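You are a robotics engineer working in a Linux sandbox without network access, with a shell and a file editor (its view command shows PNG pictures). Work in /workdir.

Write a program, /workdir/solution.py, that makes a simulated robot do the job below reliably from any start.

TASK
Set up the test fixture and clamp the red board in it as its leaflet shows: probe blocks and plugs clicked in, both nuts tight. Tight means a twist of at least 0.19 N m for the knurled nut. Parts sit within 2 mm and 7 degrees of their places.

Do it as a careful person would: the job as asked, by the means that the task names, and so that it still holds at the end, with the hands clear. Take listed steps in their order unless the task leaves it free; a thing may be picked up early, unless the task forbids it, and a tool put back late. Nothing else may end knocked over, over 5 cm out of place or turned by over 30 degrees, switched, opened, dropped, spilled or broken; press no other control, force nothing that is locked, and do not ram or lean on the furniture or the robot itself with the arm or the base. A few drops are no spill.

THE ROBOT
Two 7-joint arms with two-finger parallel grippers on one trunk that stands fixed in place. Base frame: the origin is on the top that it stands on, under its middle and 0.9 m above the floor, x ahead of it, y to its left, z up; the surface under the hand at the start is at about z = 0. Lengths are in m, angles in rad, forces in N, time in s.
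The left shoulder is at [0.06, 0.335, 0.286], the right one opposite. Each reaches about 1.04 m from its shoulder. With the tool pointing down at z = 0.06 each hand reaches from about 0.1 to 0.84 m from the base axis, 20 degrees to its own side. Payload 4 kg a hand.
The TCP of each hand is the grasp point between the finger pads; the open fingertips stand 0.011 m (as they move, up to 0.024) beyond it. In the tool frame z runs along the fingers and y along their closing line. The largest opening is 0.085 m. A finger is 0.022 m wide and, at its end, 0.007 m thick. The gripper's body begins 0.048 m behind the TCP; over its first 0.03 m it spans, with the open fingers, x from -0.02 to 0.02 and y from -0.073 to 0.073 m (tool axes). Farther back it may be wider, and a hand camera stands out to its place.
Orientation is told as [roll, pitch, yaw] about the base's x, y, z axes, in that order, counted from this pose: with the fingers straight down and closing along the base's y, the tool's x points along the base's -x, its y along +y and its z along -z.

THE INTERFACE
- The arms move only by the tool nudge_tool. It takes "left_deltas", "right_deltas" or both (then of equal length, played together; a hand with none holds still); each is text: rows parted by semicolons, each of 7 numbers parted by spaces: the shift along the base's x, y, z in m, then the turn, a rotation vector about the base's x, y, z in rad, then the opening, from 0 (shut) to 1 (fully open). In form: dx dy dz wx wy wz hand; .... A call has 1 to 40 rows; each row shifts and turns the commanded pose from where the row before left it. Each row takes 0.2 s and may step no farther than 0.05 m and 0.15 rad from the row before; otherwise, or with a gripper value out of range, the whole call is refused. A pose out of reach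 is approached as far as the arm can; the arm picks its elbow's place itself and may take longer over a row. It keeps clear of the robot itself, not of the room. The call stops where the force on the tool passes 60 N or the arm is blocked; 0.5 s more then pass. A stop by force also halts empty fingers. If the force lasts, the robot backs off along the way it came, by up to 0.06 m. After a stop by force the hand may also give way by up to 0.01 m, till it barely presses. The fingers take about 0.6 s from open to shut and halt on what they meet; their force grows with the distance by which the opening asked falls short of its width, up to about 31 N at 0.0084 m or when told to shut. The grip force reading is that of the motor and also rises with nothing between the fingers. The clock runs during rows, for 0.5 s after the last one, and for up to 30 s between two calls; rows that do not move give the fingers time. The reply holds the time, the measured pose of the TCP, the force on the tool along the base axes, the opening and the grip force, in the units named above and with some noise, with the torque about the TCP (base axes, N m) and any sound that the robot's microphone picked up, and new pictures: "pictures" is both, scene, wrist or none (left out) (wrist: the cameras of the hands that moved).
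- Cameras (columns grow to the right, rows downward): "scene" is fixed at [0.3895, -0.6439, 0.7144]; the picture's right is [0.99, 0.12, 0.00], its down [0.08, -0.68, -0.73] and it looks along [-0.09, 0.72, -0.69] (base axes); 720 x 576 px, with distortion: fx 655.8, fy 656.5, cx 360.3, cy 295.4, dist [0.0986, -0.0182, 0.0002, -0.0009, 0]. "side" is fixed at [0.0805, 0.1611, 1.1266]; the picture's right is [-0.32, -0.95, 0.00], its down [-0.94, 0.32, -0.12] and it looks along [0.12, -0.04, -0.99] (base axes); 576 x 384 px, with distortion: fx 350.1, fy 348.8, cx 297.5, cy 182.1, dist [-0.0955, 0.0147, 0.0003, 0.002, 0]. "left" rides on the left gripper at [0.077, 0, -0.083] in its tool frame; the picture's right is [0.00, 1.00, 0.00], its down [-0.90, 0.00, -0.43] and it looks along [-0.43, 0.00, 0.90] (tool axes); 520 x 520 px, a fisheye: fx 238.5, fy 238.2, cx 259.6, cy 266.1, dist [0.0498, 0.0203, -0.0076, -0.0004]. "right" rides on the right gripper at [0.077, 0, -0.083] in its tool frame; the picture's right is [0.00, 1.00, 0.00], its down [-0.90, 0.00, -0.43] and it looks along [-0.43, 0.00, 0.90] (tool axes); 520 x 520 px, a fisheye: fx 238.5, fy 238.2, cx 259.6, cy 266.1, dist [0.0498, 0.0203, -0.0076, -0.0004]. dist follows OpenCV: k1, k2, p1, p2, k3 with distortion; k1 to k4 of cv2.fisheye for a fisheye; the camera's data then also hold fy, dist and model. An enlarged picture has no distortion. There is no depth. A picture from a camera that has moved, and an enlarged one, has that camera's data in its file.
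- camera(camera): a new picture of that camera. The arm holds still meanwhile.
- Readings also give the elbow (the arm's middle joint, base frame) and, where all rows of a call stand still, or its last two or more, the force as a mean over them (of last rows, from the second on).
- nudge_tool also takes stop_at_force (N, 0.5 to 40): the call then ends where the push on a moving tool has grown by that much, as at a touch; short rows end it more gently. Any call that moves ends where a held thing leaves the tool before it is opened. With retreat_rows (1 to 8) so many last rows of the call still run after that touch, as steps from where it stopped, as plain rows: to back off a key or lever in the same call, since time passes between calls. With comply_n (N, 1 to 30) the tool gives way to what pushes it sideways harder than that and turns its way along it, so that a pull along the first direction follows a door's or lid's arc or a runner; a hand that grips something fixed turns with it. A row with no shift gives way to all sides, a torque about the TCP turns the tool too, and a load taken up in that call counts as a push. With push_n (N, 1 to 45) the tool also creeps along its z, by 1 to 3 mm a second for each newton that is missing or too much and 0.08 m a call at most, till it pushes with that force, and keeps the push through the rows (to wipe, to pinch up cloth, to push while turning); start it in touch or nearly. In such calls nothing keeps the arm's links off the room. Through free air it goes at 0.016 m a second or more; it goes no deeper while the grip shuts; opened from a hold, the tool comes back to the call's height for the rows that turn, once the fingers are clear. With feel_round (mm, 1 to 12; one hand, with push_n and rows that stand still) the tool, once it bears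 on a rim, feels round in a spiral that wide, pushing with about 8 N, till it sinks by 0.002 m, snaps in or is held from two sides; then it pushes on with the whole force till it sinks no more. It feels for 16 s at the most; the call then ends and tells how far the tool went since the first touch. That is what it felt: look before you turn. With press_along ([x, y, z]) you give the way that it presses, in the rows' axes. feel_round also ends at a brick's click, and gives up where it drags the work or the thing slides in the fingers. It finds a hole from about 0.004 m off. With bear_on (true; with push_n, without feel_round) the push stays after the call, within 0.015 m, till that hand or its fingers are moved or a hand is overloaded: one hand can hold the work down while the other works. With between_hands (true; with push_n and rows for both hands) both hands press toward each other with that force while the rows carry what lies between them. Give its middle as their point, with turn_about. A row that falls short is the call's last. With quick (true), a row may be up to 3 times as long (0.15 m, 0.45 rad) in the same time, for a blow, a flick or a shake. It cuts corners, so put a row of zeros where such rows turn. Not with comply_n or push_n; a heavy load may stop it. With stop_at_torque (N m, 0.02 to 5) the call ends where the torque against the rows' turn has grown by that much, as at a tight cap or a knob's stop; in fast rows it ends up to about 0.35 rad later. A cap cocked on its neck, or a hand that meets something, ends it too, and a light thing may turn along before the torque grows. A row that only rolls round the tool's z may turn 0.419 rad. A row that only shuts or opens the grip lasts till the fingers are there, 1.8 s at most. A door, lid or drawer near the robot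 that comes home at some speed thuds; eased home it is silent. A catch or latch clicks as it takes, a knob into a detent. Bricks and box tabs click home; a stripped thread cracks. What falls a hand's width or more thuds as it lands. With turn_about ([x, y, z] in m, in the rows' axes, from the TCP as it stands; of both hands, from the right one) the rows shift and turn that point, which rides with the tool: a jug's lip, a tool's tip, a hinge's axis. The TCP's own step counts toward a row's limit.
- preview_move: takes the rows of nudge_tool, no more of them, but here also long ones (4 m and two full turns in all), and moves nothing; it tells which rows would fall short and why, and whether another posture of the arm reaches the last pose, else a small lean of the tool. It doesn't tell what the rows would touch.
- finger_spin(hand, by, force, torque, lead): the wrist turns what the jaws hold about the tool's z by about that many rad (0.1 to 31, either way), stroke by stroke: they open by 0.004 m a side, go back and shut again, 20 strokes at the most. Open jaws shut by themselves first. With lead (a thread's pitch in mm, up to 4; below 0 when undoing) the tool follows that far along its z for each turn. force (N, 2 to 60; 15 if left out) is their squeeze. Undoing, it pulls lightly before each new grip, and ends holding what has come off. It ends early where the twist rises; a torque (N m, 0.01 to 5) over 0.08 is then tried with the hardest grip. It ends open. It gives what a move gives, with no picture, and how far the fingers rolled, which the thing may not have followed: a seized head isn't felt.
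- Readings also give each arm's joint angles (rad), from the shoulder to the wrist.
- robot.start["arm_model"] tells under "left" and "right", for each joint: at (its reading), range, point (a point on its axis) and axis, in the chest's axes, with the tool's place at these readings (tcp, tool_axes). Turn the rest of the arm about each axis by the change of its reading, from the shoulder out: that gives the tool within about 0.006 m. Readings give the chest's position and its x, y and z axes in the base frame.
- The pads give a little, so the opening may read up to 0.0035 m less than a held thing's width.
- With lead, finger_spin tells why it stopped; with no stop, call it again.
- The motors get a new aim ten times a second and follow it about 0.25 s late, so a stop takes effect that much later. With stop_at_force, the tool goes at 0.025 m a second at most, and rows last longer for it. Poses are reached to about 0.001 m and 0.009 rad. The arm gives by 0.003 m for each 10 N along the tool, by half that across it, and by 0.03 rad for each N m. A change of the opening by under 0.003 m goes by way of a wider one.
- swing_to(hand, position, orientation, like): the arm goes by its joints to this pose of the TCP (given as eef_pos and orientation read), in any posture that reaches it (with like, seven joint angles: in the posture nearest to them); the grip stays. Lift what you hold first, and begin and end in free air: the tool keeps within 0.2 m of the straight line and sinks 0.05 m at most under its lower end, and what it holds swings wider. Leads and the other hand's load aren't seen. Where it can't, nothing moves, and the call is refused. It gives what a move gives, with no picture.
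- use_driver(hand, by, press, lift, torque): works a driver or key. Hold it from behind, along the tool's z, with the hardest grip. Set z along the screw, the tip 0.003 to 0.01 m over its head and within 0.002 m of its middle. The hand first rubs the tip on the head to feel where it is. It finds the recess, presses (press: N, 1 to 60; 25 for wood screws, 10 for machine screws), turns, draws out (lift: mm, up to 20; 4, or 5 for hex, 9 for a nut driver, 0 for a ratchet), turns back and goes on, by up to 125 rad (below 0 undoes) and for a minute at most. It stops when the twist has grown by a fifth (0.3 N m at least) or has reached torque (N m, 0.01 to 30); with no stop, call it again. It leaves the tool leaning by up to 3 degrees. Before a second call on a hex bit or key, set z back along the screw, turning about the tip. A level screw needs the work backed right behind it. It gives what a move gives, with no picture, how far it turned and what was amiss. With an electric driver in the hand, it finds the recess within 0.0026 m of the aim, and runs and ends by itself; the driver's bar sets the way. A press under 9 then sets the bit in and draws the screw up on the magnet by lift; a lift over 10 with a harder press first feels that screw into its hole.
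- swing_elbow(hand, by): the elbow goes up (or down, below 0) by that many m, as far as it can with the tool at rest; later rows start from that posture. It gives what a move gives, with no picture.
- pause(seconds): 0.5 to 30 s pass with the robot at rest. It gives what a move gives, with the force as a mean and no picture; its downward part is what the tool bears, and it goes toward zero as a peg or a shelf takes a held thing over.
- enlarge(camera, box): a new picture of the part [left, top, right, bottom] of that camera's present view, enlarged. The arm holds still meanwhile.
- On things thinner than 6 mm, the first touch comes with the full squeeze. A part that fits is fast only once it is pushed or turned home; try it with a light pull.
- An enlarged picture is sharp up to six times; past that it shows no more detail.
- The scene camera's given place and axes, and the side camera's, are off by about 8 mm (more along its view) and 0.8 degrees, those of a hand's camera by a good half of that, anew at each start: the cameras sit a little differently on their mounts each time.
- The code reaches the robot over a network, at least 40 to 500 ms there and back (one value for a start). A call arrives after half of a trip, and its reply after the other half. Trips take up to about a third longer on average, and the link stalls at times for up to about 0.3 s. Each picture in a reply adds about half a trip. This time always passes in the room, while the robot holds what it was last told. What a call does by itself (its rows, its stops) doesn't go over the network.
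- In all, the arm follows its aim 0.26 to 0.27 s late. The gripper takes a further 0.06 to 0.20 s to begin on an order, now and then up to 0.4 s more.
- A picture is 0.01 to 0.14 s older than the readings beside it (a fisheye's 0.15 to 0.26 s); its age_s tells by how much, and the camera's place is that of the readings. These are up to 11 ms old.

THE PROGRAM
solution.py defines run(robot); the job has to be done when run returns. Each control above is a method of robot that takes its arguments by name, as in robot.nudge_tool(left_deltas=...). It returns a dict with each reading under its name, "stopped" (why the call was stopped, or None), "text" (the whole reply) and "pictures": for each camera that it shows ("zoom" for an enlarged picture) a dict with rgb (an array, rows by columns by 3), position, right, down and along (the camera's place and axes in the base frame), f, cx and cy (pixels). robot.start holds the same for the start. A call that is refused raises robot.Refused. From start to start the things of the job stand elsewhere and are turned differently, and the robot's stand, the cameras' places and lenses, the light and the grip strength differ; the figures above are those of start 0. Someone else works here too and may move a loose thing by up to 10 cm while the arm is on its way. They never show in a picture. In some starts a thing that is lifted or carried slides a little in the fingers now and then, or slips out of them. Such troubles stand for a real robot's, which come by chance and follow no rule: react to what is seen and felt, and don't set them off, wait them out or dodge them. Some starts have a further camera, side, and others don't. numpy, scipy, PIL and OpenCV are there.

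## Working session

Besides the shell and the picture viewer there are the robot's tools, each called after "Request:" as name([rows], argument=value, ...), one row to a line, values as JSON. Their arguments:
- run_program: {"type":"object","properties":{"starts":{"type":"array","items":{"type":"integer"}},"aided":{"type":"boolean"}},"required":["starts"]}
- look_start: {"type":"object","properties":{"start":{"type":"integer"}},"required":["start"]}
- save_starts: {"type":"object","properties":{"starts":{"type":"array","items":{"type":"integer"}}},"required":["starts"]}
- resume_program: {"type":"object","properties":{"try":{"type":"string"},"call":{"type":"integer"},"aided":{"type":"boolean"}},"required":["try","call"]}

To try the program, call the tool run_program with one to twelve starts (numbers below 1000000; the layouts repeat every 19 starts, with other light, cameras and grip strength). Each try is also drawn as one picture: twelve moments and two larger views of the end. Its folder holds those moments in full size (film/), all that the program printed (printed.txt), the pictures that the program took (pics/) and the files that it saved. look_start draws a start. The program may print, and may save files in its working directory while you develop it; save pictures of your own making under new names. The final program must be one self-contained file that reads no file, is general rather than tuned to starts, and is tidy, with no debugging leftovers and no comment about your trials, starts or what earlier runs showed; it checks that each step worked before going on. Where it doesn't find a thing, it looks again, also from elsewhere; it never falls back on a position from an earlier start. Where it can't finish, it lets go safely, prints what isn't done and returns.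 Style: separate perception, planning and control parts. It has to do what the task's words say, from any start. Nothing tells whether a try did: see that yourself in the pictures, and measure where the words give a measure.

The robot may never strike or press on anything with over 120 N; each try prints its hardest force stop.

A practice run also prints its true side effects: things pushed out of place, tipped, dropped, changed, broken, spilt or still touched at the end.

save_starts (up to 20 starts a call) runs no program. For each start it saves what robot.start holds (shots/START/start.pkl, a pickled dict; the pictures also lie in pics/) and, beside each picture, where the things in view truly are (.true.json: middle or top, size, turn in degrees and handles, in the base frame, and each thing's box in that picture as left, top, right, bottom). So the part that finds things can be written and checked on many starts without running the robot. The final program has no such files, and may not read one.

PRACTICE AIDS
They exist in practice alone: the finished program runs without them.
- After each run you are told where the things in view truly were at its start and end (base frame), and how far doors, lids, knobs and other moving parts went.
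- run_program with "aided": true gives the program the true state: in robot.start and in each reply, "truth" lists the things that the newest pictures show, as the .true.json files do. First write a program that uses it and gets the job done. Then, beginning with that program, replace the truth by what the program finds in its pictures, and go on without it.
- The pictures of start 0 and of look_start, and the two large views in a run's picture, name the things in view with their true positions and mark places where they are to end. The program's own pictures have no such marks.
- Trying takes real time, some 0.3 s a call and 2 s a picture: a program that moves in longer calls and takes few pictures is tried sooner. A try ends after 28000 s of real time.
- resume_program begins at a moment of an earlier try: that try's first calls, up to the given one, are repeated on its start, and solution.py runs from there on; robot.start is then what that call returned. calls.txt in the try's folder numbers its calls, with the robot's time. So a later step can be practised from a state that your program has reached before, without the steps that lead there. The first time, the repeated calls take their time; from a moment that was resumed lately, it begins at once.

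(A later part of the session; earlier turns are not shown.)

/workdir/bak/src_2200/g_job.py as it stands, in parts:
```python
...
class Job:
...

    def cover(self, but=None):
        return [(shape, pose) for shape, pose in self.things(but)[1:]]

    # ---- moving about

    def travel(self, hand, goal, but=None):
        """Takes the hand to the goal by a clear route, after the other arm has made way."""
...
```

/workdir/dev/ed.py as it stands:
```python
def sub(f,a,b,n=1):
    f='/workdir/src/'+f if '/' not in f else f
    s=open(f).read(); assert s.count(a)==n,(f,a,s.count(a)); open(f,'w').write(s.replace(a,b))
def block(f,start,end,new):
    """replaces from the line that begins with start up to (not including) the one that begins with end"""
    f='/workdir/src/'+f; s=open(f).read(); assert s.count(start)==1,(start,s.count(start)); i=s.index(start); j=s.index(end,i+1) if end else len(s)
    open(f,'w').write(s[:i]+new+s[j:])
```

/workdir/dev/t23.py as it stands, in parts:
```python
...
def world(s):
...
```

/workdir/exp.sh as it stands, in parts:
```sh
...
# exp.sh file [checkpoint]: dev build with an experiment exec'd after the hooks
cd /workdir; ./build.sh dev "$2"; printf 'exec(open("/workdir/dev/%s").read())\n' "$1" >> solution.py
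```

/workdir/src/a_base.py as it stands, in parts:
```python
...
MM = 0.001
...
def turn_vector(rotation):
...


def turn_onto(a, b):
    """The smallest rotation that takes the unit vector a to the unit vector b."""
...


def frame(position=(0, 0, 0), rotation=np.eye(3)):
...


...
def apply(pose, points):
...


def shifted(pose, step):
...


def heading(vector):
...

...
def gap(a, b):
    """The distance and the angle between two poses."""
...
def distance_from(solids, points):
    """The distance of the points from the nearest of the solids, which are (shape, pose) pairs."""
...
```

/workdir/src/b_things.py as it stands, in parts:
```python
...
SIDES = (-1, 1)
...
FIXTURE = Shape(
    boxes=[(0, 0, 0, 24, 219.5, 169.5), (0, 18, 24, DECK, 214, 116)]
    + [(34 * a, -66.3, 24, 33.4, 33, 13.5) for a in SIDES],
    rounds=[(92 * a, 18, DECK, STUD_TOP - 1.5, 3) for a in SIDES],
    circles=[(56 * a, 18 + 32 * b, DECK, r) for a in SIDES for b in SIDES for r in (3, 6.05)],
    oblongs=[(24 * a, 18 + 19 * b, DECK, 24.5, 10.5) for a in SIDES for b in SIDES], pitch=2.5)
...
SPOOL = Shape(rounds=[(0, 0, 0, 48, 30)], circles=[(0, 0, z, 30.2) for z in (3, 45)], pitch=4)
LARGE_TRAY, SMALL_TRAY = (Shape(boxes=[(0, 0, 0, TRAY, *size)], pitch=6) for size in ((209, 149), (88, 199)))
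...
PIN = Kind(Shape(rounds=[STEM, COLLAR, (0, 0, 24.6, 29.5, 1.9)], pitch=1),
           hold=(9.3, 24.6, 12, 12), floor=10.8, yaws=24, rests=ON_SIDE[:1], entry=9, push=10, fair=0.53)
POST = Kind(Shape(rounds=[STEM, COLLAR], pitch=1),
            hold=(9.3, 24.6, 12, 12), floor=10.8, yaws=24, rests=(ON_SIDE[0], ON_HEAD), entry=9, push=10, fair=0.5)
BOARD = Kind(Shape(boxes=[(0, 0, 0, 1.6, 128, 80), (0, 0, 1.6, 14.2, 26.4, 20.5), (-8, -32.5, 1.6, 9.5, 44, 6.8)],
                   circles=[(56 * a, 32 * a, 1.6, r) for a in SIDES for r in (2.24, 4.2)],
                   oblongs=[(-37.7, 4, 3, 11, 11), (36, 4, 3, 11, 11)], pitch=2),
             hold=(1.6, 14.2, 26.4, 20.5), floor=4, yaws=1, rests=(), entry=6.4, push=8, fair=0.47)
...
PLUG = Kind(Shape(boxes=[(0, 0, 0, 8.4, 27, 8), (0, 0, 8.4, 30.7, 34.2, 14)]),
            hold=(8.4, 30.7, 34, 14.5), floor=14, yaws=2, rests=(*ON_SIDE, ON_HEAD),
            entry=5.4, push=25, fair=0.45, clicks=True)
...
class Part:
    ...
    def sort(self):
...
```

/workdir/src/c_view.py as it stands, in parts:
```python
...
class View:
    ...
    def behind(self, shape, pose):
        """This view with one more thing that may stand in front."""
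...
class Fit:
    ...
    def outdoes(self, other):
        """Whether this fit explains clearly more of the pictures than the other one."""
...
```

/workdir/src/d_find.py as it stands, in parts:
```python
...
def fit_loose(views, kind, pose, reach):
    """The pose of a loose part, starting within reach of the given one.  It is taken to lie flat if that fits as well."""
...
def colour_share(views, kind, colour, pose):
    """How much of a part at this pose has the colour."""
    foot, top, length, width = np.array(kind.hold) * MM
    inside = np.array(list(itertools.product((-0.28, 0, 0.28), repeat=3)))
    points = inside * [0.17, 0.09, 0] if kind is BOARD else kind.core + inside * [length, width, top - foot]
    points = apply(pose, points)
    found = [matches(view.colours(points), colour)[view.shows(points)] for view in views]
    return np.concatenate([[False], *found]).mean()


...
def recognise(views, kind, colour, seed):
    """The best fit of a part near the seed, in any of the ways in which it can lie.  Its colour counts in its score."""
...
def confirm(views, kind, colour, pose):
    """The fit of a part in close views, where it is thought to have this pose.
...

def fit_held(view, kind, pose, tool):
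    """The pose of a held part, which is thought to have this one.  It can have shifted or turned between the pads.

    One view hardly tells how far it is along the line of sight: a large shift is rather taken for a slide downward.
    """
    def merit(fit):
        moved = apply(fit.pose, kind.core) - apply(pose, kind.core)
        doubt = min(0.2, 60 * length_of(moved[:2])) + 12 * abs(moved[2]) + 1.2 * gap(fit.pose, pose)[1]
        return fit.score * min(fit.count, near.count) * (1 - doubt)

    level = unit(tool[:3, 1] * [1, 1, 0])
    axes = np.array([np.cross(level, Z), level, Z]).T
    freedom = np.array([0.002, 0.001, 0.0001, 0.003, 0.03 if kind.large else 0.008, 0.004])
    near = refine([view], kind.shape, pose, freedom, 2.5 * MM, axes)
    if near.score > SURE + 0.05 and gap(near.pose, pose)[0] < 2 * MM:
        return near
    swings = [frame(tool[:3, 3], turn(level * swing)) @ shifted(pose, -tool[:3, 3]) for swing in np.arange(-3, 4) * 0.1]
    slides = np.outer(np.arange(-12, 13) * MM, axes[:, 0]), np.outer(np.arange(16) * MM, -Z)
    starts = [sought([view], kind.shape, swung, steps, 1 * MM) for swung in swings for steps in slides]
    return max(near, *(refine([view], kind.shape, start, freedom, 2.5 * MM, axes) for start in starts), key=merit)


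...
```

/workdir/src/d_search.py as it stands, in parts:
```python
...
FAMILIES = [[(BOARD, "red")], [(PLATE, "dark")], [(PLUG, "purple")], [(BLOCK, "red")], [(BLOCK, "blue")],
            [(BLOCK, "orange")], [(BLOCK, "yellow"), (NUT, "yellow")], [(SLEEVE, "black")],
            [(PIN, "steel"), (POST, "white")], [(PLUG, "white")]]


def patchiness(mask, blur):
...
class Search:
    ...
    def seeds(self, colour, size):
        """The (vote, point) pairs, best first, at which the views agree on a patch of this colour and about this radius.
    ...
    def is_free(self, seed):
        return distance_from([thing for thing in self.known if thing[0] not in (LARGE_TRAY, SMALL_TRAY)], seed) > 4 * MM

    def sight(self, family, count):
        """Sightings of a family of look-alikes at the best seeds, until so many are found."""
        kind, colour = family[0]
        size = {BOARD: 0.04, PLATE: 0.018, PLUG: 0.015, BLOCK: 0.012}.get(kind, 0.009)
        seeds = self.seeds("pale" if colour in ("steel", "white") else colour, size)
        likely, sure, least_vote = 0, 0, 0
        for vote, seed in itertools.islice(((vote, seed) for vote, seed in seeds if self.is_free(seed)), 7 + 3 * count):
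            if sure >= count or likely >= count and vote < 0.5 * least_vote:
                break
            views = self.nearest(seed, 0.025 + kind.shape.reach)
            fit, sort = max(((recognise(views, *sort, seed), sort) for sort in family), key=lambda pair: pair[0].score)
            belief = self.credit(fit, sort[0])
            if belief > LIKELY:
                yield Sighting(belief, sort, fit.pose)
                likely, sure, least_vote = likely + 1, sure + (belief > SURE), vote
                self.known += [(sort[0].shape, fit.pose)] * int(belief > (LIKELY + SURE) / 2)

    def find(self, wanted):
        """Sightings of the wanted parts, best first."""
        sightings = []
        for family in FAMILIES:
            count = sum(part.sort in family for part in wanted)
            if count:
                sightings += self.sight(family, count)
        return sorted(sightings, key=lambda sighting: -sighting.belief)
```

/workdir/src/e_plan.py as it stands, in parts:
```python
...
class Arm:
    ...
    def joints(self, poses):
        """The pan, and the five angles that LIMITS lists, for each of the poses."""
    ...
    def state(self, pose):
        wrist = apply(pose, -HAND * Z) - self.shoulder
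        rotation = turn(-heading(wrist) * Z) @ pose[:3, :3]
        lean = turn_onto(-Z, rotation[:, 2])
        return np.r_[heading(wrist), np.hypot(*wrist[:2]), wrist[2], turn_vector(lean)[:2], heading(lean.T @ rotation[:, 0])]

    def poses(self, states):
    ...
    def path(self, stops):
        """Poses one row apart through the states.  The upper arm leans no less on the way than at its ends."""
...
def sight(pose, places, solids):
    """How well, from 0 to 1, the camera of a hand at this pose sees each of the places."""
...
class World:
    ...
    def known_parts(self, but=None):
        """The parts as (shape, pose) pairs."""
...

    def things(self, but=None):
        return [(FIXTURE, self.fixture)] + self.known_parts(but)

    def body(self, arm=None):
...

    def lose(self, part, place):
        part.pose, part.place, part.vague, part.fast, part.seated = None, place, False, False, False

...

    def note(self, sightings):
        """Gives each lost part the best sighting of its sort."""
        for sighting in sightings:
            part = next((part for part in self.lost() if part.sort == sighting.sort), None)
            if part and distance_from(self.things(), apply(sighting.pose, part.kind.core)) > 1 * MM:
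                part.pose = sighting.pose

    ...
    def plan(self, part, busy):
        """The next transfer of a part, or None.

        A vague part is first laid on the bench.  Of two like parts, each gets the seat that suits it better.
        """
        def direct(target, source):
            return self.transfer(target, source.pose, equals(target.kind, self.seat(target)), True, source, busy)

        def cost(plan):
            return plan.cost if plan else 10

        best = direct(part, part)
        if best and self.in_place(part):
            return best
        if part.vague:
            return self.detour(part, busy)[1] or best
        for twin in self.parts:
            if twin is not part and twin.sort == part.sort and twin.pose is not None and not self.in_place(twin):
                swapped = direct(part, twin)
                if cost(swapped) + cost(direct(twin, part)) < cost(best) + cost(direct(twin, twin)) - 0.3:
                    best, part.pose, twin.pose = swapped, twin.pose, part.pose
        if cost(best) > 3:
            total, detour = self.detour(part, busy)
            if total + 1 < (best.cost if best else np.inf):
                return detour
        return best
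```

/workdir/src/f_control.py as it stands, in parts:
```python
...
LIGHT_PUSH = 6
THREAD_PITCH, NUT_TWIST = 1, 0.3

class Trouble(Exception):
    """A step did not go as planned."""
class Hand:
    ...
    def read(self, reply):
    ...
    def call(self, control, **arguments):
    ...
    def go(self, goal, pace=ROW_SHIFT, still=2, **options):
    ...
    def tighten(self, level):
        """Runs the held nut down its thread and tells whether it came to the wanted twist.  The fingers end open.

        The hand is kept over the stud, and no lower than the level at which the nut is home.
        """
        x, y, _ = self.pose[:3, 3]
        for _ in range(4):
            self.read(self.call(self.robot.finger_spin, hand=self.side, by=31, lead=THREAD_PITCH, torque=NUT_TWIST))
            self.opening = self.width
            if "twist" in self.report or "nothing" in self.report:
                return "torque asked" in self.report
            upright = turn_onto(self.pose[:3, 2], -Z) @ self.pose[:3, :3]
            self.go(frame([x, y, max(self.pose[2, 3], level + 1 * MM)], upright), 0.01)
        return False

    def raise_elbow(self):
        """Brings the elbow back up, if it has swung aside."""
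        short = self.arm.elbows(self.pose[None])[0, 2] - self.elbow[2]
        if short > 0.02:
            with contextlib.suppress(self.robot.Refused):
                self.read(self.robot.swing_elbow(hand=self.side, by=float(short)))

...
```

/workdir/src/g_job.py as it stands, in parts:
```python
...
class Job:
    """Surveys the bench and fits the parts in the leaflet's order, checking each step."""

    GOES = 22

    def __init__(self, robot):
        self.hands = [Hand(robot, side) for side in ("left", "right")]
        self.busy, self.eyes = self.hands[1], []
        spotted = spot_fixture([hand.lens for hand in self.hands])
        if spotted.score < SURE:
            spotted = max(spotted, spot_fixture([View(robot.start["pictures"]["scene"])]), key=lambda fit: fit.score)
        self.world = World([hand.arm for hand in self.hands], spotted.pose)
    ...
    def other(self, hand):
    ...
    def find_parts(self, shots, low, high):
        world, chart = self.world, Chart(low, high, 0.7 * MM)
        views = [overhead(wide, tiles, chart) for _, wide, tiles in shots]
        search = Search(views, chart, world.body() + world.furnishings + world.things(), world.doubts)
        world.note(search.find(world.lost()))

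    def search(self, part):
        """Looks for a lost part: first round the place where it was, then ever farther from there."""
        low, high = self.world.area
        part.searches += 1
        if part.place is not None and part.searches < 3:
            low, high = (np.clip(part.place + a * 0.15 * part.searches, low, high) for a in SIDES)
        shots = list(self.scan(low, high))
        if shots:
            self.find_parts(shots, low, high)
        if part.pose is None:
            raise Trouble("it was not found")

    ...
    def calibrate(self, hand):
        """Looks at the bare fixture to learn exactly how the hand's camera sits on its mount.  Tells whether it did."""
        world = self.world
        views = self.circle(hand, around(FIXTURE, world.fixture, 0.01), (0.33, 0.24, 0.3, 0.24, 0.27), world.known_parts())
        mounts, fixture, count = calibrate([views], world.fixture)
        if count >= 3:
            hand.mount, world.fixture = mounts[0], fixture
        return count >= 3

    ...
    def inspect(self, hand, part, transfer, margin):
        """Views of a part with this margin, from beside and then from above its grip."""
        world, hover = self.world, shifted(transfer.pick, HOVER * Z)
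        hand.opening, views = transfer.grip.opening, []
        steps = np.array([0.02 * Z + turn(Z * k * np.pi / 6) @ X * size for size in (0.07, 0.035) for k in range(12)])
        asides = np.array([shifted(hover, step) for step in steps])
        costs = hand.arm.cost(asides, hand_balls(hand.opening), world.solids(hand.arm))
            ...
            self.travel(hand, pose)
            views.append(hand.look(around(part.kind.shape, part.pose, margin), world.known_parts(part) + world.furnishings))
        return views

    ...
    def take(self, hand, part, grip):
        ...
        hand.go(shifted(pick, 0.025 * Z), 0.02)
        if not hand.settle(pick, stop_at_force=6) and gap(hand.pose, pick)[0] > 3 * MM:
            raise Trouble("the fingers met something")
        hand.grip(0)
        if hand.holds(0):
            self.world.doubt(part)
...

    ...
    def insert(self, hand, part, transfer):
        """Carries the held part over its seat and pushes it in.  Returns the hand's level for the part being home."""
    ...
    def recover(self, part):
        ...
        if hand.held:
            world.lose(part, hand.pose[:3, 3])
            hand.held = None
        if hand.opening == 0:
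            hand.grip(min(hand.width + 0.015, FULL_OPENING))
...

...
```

```bash
cd /workdir/dev && grep -h "finger" ../runs/021_start21/out.txt | sed 's/.*\] finger/finger/; s/\[[^]]*\]//g' | cut -c1-420 | sort | uniq | awk 'NR%3==1' | head -8; cat > /tmp/e7.py <<'E'
import sys; sys.path.insert(0,'/workdir/dev')
from ed import *
sub('d_find.py','''    points = inside * [0.17, 0.09, 0] if kind is BOARD''','''    points = inside * [0.17, 0.09, 0] + 3 * MM * Z if kind is BOARD''')
sub('d_find.py','''def fit_held(''','''def fit_instead(views, kind, colour, pose):
    """The best fit of a part where a look-alike is thought to have this pose."""
    starts = pose, recognise(views, kind, colour, apply(pose, kind.core)).pose
    return max((fit_loose(views, kind, start, 0) for start in starts), key=lambda fit: fit.score)


def fit_held(''')
sub('d_search.py','''        return distance_from([thing for thing in self.known if thing[0] not in (LARGE_TRAY, SMALL_TRAY)], seed) > 4 * MM
''','''        """Whether a part can be at the seed: not in a known thing, nor over a spool, whose label looks like a part."""
        return all(distance_from([(shape, pose)], seed * [1, 1, shape is not SPOOL]) > 4 * MM
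                   for shape, pose in self.known if shape not in (LARGE_TRAY, SMALL_TRAY))
''')
sub('d_search.py','''            count = sum(part.sort in family for part in wanted)
            if count:
                sightings += self.sight(family, count)
''','''            sorts = [part.sort for part in wanted if part.sort in family]
            if sorts:
                sightings += self.sight([sort for sort in family if sort in sorts], len(sorts))
''')
sub('d_search.py','''            [(PIN, "steel"), (POST, "white")], [(PLUG, "white")]]
''','''            [(PIN, "steel"), (POST, "white")], [(PLUG, "white")]]
PALE = FAMILIES[-2] + FAMILIES[-1]
''')
sub('d_search.py','''self.seeds("pale" if colour in ("steel", "white") else colour, size)''','''self.seeds("pale" if family[0] in PALE else colour, size)''')
sub('e_plan.py','''    def things(self, but=None):
''','''    def cover(self, but=None):
        """What may hide a part.  The furnishings are sunk a little, so as not to hide a thin thing that lies on them."""
        return [(shape, shifted(pose, -2 * MM * Z)) for shape, pose in self.furnishings] + self.known_parts(but)

    def things(self, but=None):
''')
block('e_plan.py','    def lose(self','    def note(self','''    def lose(self, part):
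        part.pose, part.vague, part.fast, part.seated = None, False, False, False

    def doubt(self, part):
        """Gives up a part's pose, and will trust a sighting at that place less."""
        self.doubts.append(apply(part.pose, part.kind.core))
        part.place = self.doubts[-1] if part.place is None else part.place
        self.lose(part)

    def rivals(self, part):
        """Of each other sort that looks like this part, the loose one that is most likely to lie where it seems to."""
        others = [other for other in self.parts if other.sort in PALE and other.sort != part.sort and not other.seated]
        others.sort(key=lambda other: 0 if other.pose is None else -gap(other.pose, part.pose)[0])
        return {other.sort: other for other in others if part.sort in PALE}.values()

''')
sub('e_plan.py','''                    best, part.pose, twin.pose = swapped, twin.pose, part.pose
''','''                    best, part.pose, twin.pose, part.place, twin.place = swapped, twin.pose, part.pose, twin.place, part.place
''')
sub('g_job.py','''world.body() + world.furnishings + world.things(), world.doubts)''','''world.body() + world.cover() + [(FIXTURE, world.fixture)], world.doubts)''')
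sub('g_job.py','''world.known_parts(part) + world.furnishings''','''world.cover(part)''',2)
sub('g_job.py','''        """Looks for a lost part: first round the place where it was, then ever farther from there."""
        low, high = self.world.area
        part.searches += 1
        if part.place is not None and part.searches < 3:
            low, high = (np.clip(part.place + a * 0.15 * part.searches, low, high) for a in SIDES)
''','''        """Looks for a lost part: in turn round the place where it was, farther from there, and all over the bench."""
        low, high = self.world.area
        part.searches += 1
        if part.place is not None and part.searches % 3:
            low, high = (np.clip(part.place + a * 0.15 * (part.searches % 3), low, high) for a in SIDES)
''')
block('g_job.py','''        world = self.world
        fit = confirm(''','''        sunk = ''','''        world, views = self.world, [view.behind(FIXTURE, self.world.fixture) for view in views]
        fit = confirm(views, *part.sort, part.pose)
        for rival in world.rivals(part) if fit.score else []:
            seen = fit_instead(views, *rival.sort, fit.pose)
            if seen.outdoes(fit) and seen.score > rival.standard:
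                rival.pose, fit.score = seen.pose, 0.0
                break
        if fit.score < 0.36:
            world.doubt(part)
            raise Trouble("it is not where it was")
        part.pose, part.place, part.searches = fit.pose, fit.pose[:3, 3], 0
''')
sub('g_job.py','''            world.lose(part, hand.pose[:3, 3])
            hand.held = None
''','''            world.lose(part)
            part.place, hand.held = hand.pose[:3, 3], None
''')
sub('g_job.py','''> 3 * MM:
            raise Trouble("the fingers met something")''','''> 3 * MM:
            if len(part.failed_grips) % 3 == 0:
                self.world.doubt(part)
            raise Trouble("the fingers met something")''')
sub('g_job.py','GOES = 22','GOES = 28')
E
python3 /tmp/e7.py; python3 undef.py | grep -v "unused in"; cat /tmp/dry1.txt | cut -c1-200
```

```text
fingers rolled: 0.017 | strokes: 2 | stopped: the twist at the wrist rose to the torque asked for
fingers rolled: 1.152 | strokes: 2 | stopped: the twist at the wrist rose to the torque asked for
fingers rolled: 3.002 | strokes: 2
fingers rolled: 9.058 | strokes: 7
undefined []
unused ['run']
long lines []
0/1 rows 1480 88s
2/1 rows 985 31s
1/1 rows 2120 238s
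  plug[146 262]t90 R>0.9/9/9 L>3.1/45/45 STRAIN left 1.03@2/20 [ 1.17  0.72  0.28  1.99 -2.74] R0.4/0/0
4/1 rows 990 79s
3/1 rows 1263 241s
  nut[273 346]t180 FAIL L>2.1/63/27 
     #[470 330 300]->[264 358  72] [1.69 1.29] ['OWN_BASE 1.25@22/25 s1.5@22', 'OWN_BASE 1.25@25/27 s1.5@24', 'OWN_BASE 1.25@27/29 s1.5@26'] 
     #[470 330 300]->[264 358  72] [1.69 1.29] ['OWN_BASE 1.25@22/25 s1.5@22', 'OWN_BASE 1.25@25/27 s1.5@24', 'OWN_BASE 1.25@27/29 s1.5@26'] no clear route left hand L>3.1/63/27 
     #[470 330 300]->[264 358  72] [1.69 1.29] ['OWN_BASE 1.25@22/25 s1.5@22', 'OWN_BASE 1.25@25/27 s1.5@24', 'OWN_BASE 1.25@27/29 s1.5@26'] 
     #[470 330 300]->[264 358  72] [1.69 1.29] ['OWN_BASE 1.25@22/25 s1.5@22', 'OWN_BASE 1.25@25/27 s1.5@24', 'OWN_BASE 1.25@27/29 s1.5@26'] no clear route left hand L>4.1/63/27
6/1 rows 1375 108s
  block[550 256]t90 L>2.3/45/45 STRAIN left 1.05@0/19 [ 0.1   1.81  0.04  1.23 -2.92] L0.2/0/0
5/1 rows 1622 182s
  block[469 239]t180 FAIL R>0.4/0/0 L>2.3/54/36 R>3.1/36/54 
     #[160  42  26]->[169  13  54] [-0.   1.2] ['BENCH 0.52@8/18 s1.3@16', 'MAST 0.94@2/21 s1.4@18', 'MAST 0.94@2/27 s1.4@24'] 
     #[160  42  26]->[169  13  54] [-0.   1.2] ['BENCH 0.52@8/18 s1.3@16', 'MAST 0.94@2/21 s1.4@18', 'MAST 0.94@2/27 s1.4@24'] no clear route right hand R>3.1/36/54 
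     #[160 -57  26]->[169  13  54] [-0.   1.2] ['BENCH 0.45@8/18 s1.4@15', 'MAST 0.95@0/21 s1.4@18', 'MAST 0.94@0/27 s1.4@24'] 
     #[160 -57  26]->[169  13  54] [-0.   1.2] ['BENCH 0.45@8/18 s1.4@15', 'MAST 0.95@0/21 s1.4@18', 'MAST 0.94@0/27 s1.4@24']
  block[199 350]t180 FAIL R>0.7/9/9 R>2.2/54/36 L>3.2/27/63 
     #[160  18  27]->[169  46  53] [-0.   1.2] ['BENCH 0.93@8/19 s1.4@15', 'MAST 1.10@0/22 s1.6@18', 'MAST 1.10@0/27 s1.6@23'] 
     #[160  18  27]->[169  46  53] [-0.   1.2] ['BENCH 0.93@8/19 s1.4@15', 'MAST 1.10@0/22 s1.6@18', 'MAST 1.10@0/27 s1.6@23'] no clear route left hand L>3.2/27/63 
     #[160  18  27]->[169  46  53] [-0.   1.2] ['BENCH 0.93@8/19 s1.4@15', 'MAST 1.10@0/22 s1.6@18', 'MAST 1.10@0/27 s1.6@23'] 
     #[160  18  27]->[169  46  53] [-0.   1.2] ['BENCH 0.93@8/19 s1.4@15', 'MAST 1.10@0/22 s1.6@18', 'MAST 1.10@0/27 s1.6@23']
7/1 rows 1176 44s
```

```bash
cd /workdir/dev && pkill -f t23.py; cat > /tmp/e8.py <<'E'
import sys; sys.path.insert(0,'/workdir/dev')
from ed import *
sub('e_plan.py','''        lean = turn_onto(-Z, rotation[:, 2])
        return np.r_[heading(wrist), np.hypot(*wrist[:2]), wrist[2], turn_vector(lean)[:2], heading(lean.T @ rotation[:, 0])]
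''','''        lean, (_, _, twist, _, roll) = turn_onto(-Z, rotation[:, 2]), self.joints(pose[None])[1][0]
        spin = np.unwrap([-twist - roll, heading(lean.T @ rotation[:, 0])])[1]
        return np.r_[heading(wrist), np.hypot(*wrist[:2]), wrist[2], turn_vector(lean)[:2], spin]
''')
sub('f_control.py','THREAD_PITCH, NUT_TWIST = 1, 0.3','THREAD_PITCH = 1\n# The twists, in N m, that a nut is given: the lower one if the pads slip at the higher.  Both exceed the 0.19 asked for.\nNUT_TWISTS = 0.3, 0.24')
block('f_control.py','''        x, y, _ = self.pose[:3, 3]''','''    def raise_elbow''','''        x, y, _ = self.pose[:3, 3]
        for twist in np.repeat(NUT_TWISTS, 3).tolist():
            self.read(self.call(self.robot.finger_spin, hand=self.side, by=31, lead=THREAD_PITCH, torque=twist))
            self.opening = self.width
            if "torque asked" in self.report or "nothing" in self.report:
                break
            upright = turn_onto(self.pose[:3, 2], -Z) @ self.pose[:3, :3]
            self.go(frame([x, y, max(self.pose[2, 3], level + 1 * MM)], upright), 0.01)
        return "torque asked" in self.report

''')
E
python3 /tmp/e8.py; grep -h "finger" ../runs/0{17,20,21}_*/out.txt | grep -o "strokes: [0-9]*.*" | sed 's/strokes: [0-9]*//' | sort | uniq -c;  OMP_NUM_THREADS=1 timeout 570 python3 t23.py 1 3 5 | cut -c1-200
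```

```text
     29 
      1  | stopped: the grip shut on nothing
     25  | stopped: the twist at the wrist rose to the torque asked for
3/1 rows 1481 68s
  nut[273 346]t180 L>2.1/63/27 STRAIN left 1.06@19/75 [ 0.74  2.49 -0.83  1.04 -0.5 ] L>1.6/45/45 L0.1/0/0
5/1 rows 1677 119s
  block[469 239]t180 R>0.4/0/0 L>2.3/54/36 R>3.1/36/54 STRAIN right 1.05@2/3 [0.87 2.45 1.67 0.95 2.92] R0.2/0/0
  block[199 350]t180 R>0.7/9/9 R>2.2/54/36 L>3.2/27/63 STRAIN left 1.04@44/46 [ 0.94  2.49 -1.38  1.02 -2.83] L0.4/0/0 STRAIN left 1.06@0/37 [ 0.91  2.49 -1.36  1.03 -2.85]
```

```bash
cd /workdir && ls && ls src dev bak && wc -l src/*.py && cat build.sh && cp -r src bak/src_022
```

```text
__pycache__
bak
build.sh
dev
exp.sh
pics
runs
shots
solution.py
src
start0
tr.py
bak:
src_016
src_017
src_020
src_021
src_2200

dev:
__pycache__
a.png
all0.pkl
cal0.py
cal1.py
ckw.py
dims.py
dry.py
ed.py
exp_probe.py
hooks.py
hooks_now.py
hooks_truth0.py
kept.py
lib.py
plan_test.py
prep
sheet.py
show.py
stats.py
svy.py
t1.py
t10.py
t11.py
t12.py
t13.py
t14.py
t15.py
t16.py
t17.py
t18.py
t19.py
t2.py
t20.py
t21.py
t22.py
t23.py
t24.py
t25.py
t26.py
t27.py
t3.py
t4.py
t5.py
t6.py
t7.py
t8.py
t9.py
undef.py
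v1.py
xlib.py

src:
a_base.py
b_things.py
c_view.py
d_find.py
d_search.py
e_plan.py
f_control.py
g_job.py
   184 src/a_base.py
   172 src/b_things.py
   241 src/c_view.py
   279 src/d_find.py
   126 src/d_search.py
   553 src/e_plan.py
   168 src/f_control.py
   393 src/g_job.py
  2116 total
#!/bin/bash
# build.sh [dev [checkpoint]]: concatenates src to solution.py; with dev, appends the development hooks
cd /workdir
cat src/*.py > solution.py
if [ "$1" = dev ]; then printf '\n\nRESUME = "%s"\nexec(open("/workdir/dev/hooks.py").read())\n' "$2" >> solution.py; fi
python3 -c "import ast;ast.parse(open('solution.py').read())"
```

```bash
cd /workdir && cat dev/hooks_now.py && cat dev/hooks.py
```

```text
VERBOSE=False
KINDS={'plug':PLUG,'nut':NUT,'pin':PIN,'plate':PLATE,'block':BLOCK,'board':BOARD,'sleeve':SLEEVE,'post':POST}
KNAME={v:k for k,v in KINDS.items()}
FURN=[LEAFLET,BIN,SPOOL,LARGE_TRAY,SMALL_TRAY,LEAFLET_STAND,BENCH]
def pack(v):
    return dict(given=v.given,pose=v.pose,focal=v.focal,centre=v.centre,fisheye=v.fisheye,white=v.white,png=cv2.imencode('.png',v.rgb)[1],
                cover=[(s.boxes,s.rounds,p) for s,p in v.cover])
def keep(tag,views,**kw):
    _S['k']+=1; pickle.dump(dict(views=[pack(v) for v in views],n=_S['n'],truth=_S['spy'].truth,**kw),open(f"v{_S['k']:03d}_{tag}.pkl",'wb')); return f"v{_S['k']:03d}"
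def r2(x): return round(float(x),2)
def true_of(kind,pose):
    T=_S['spy'].truth
    if not T: return ''
    T=T['things'] if isinstance(T,dict) else T
    h=apply(pose,kind.shape.hull); m=apply(pose,kind.shape.middle)
    t=min(T,key=lambda t:np.linalg.norm(t['centre']-m)); d=mm(t['centre']-m)
    return f"true{d} t{t['tilt']}" if np.linalg.norm(d)<25 else 'true?'
wrap(G,'calibrate',lambda r,groups,f:log('calib',[(mm(m[:3,3]),mm(turn_vector(m[:3,:3]))) for m in r[0]],dpose(r[1],f),'n',r[2]))
def _conf(r,views,kind,colour,pose):
    log('  confirm',keep('confirm',views,kind=KNAME[kind],colour=colour,pose=pose,fit=r.pose),r2(r.score),dpose(r.pose,pose),'at',mm(apply(r.pose,kind.shape.middle)),'tilt',round(np.degrees(tilt(r.pose))),true_of(kind,r.pose))
wrap(G,'confirm',_conf)
def _held(r,view,kind,pose,tool):
    log('  held',keep('held',[view],kind=KNAME[kind],pose=pose,tool=tool,fit=r.pose),r2(r.score),r.count,dpose(inverse(tool)@r.pose,inverse(tool)@pose),true_of(kind,r.pose))
wrap(G,'fit_held',_held)
def _fix(r,views,pose,reach):
    log('  fixture',keep('fixture',views,pose=pose,fit=r.pose),r2(r.score),r.count,dpose(r.pose,pose))
wrap(G,'fit_fixture',_fix)
def _seated(r,views,kind,seat):
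    log('  seated?',keep('seated',views,kind=KNAME[kind],pose=seat,fit=r.pose),r2(r.score),r.count,dpose(r.pose,seat),true_of(kind,seat))
wrap(G,'fit_seated',_seated)
def _plan(r,world,part,busy):
    if r is None: return log('PLAN',part.name,None)
    log('PLAN',part.name,'LR'[world.arms.index(r.arm)],'seat' if r.seating else 'STAGE',r2(r.cost),'lean',round(np.degrees(np.arccos(-r.pick[2,2]))),round(np.degrees(np.arccos(-(r.goal@r.grip.tool)[2,2]))),'w',mm(r.grip.width),'short',mm(r.grip.short),f'real {time.time()-_t0:.0f}')
wrap(World,'plan',_plan)
def _drive0(job,hand,part,level,feel): _S['d0']=hand.pose; _S['h']=[]
wrap(Hand,'press',lambda r,hand,force,feel=None:_S.setdefault('h',[]).append(hand.pose[2,3]))
wrap(Job,'drive',lambda r,job,hand,part,level,feel:log('  drive',r,'heights',mm(np.array([_S['d0'][2,3]]+_S['h'])-level),'moved',dpose(hand.pose,_S['d0'])),_drive0)
wrap(Job,'take',lambda r,job,hand,part,grip:log('  took w',mm(hand.width),'of',mm(grip.width),mm((hand.held[1]-inverse(grip.tool))[:3,3])))
wrap(World,'note',lambda r,world,s:log('NOTE',' '.join(f"{x.sort[1]}-{KNAME[x.sort[0]]}:{r2(x.belief)}" for x in s if x.belief<0.5 or len(s)<5),'n',len(s),'lost',[p.name for p in world.lost()]))
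_tinit=Trouble.__init__
def _trouble(self,*a): _tinit(self,*a); log('TROUBLE',*a)
Trouble.__init__=_trouble
def checkpoint(job,part):
    w=job.world
    d=dict(fixture=w.fixture,middle=w.middle,area=w.area,doubts=w.doubts,eyes=job.eyes,busy=job.hands.index(job.busy),
           furn=[(FURN.index(s),p) for s,p in w.furnishings],parts=[{k:getattr(p,k) for k in('pose','place','vague','fast','seated','searches')} for p in w.parts],
           hands=[{k:getattr(h,k) for k in('mount','opening','gripped','pose','elbow','width')} for h in job.hands])
    pickle.dump(d,open(f"ck{_S['n']}.pkl",'wb'))
wrap(Job,'fit',lambda r,job,part:log('SEATED' if part.seated else 'again',part.name),checkpoint)
NUT_TEST=True
def _after_work(r,job):
    w=job.world
    checkpoint(job,None)
    for part in [p for p in w.parts if p.kind is NUT]*NUT_TEST:
        part.pose=w.seat(part); part.failed_grips=[]; tr=w.plan(part,job.busy.arm); hand=job.hands[w.arms.index(tr.arm)]
        job.make_way(hand,np.array([tr.pick]),0.1); job.sits(part,job.inspect(hand,part,tr,0.04)); part.pose=w.seat(part)
        job.take(hand,part,tr.grip); log('NUT TEST',part.name)
        def nut_yaw():
            hand.picture(); T=_S['spy'].truth
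            if not T: return None
            T=T['things'] if isinstance(T,dict) else T
            t=min(T,key=lambda t:np.linalg.norm(t['centre']-hand.pose[:3,3])); return t['yaw'],[t['yaw'] for t in T if 'fixture' in t['name']]
        rows=[f"start {nut_yaw()}"]
        for tq in (0.3,0.3,0.4,0.5,0.6,0.75):
            r=hand.read(hand.robot.finger_spin(hand=hand.side,by=3,lead=1,torque=tq)); hand.opening=hand.width
            rows.append(f"{tq}: {nut_yaw()} {'asked' if 'torque asked' in r['text'] else 'NOT'}")
            if 'crack' in r['text'] or 'torque asked' not in r['text']: break
        log('NUT ROLL',' '.join(rows))
        job.let_go(hand,part)
wrap(Job,'work',_after_work)
def _last_look(r,job):
    try: job.circle(job.busy,around(FIXTURE,job.world.fixture,0.01),[0.3],[])
    except Trouble: pass
wrap(Job,'withdraw',_last_look)
DROPS=0.5
_play=Hand.play; _dropped=set(); _rng=[]
wrap(Job,'fit',None,lambda job,part:_S.update(part=part))
def _drop_play(hand,poses,still=0,**options):
    part=_S.get('part')
    if not _rng: _rng.append(np.random.default_rng(int(abs(hand.lens.rgb.sum()))))
    if DROPS and hand.held and len(poses)>6 and not options and part not in _dropped:
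        _dropped.add(part)
        if _rng[0].random()<DROPS:
            k=int(_rng[0].integers(2,min(len(poses)-2,36))); rows=[]
            for j,(a,b) in enumerate(zip([hand.pose,*poses],poses[:k+3])):
                rows.append(" ".join(f"{v:.5f}" for v in (*(b-a)[:3,3],*turn_vector(b[:3,:3]@a[:3,:3].T),0 if j<k else (hand.gripped+0.012)/FULL_OPENING)))
            log('DROP',part.name,k,len(poses),mm(poses[k][:3,3]))
            hand.read(hand.robot.nudge_tool(**{hand.side+'_deltas':'; '.join(rows)})); hand.grip(0); return False
    return _play(hand,poses,still,**options)
Hand.play=_drop_play
_run=run
def run(robot):
    spy=_S['spy']=Spy(robot)
    try:
        if RESUME:
            folder=os.path.dirname(RESUME); ck=pickle.load(open(RESUME,'rb')); _S['n']=int(re.findall(r'ck(\d+)',RESUME)[0])
            spy.start=pickle.load(open(folder+'/start.pkl','rb')); pickle.dump(spy.start,open('start.pkl','wb'))
            def survey(job):
                w=job.world; r=spy.pause(seconds=0.5)
                w.fixture,w.middle,w.area,w.doubts,job.eyes,job.busy=ck['fixture'],ck['middle'],ck['area'],ck['doubts'],ck['eyes'],job.hands[ck['busy']]
                w.furnishings=[(FURN[k],p) for k,p in ck['furn']]
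                for p,d in zip(w.parts,ck['parts']): p.__dict__.update(d)
                for h,d in zip(job.hands,ck['hands']): h.__dict__.update(d); h.read(r)
            Job.survey=survey
        else: pickle.dump(dict(robot.start),open('start.pkl','wb'))
        _run(spy)
    except Exception: log(traceback.format_exc()); print('EXCEPTION')
    log('END',f'real {time.time()-_t0:.0f}')
"""development hooks, exec'd after the program: logging, overlays, checkpoints, truth-based survey"""
import time,pickle,re,sys,os,json,traceback
sys.path[:0]=['/workdir/dev','/workdir']
np.set_printoptions(precision=2,suppress=True,linewidth=170)
_out=open('out.txt','w',buffering=1); _t0=time.time(); _S={'n':0,'t':0,'k':0}
def log(*a): print(f"[{_S['n']} {_S['t']:.0f}s]",*a,file=_out)
def mm(v): return np.round(np.asarray(v)*1000,1)
def dpose(a,b): return f"{mm(a[:3,3]-b[:3,3])} {np.round(np.degrees(turn_vector(a[:3,:3]@b[:3,:3].T)),1)}"
_plain=re.compile(r"^(t|(left|right)_(eef_pos|orientation|contact_force|torque|grip_width|gripper_force|joint angles|elbow|mean force)|chest \w+|(left|right) joints allow.*):")
class Spy:
    def __init__(s,r): s.r=r; s.start=r.start; s.Refused=r.Refused; s.truth=r.start.get('truth')
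    def __getattr__(s,name):
        f=getattr(s.r,name)
        def call(**kw):
            _S['n']+=1
            r=f(**kw); _S['t']=r.get('t',_S['t'])
            if r.get('truth'): s.truth=r['truth']
            if name not in('enlarge','camera'):
                side=kw.get('hand') or ('left' if 'left_deltas' in kw else 'right')
                extra=[l for l in r['text'].split('\n') if not _plain.match(l)]
                o={k:v for k,v in kw.items() if 'deltas' not in k}
                if VERBOSE or extra or r['stopped']:
                    n=kw.get(side+'_deltas','').count(';')+1
                    log('   ',name[:6],side[0],n,o or '',mm(r.get(side+'_eef_pos',0)),'F',r.get(side+'_contact_force'),'w',r.get(side+'_grip_width'),*( [r.get(side+'_joint angles')] if n>6 or extra else []),' | '.join(extra).replace('; the commanded pose is now the measured one',''))
            return r
        return call
def overlay(tag,views,shape,pose):
    for v in views:
        im=np.clip((v.rgb/255.)**0.7*270,0,255).astype(np.uint8)
        for u in Outline(v,shape,pose).pixels: cv2.circle(im,(int(u[0]*16),int(u[1]*16)),14,(0,255,0),-1,cv2.LINE_AA,4)
        _S['k']+=1; cv2.imwrite(f"o{_S['k']:03d}_{tag}.jpg",im[...,::-1])
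def wrap(owner,name,after=None,before=None):
    f=owner[name] if isinstance(owner,dict) else getattr(owner,name)
    def g(*a,**k):
        if before: before(*a,**k)
        r=f(*a,**k)
        if after: after(r,*a,**k)
        return r
    if isinstance(owner,dict): owner[name]=g
    else: setattr(owner,name,g)
G=globals()
exec(open('/workdir/dev/hooks_now.py').read())
```

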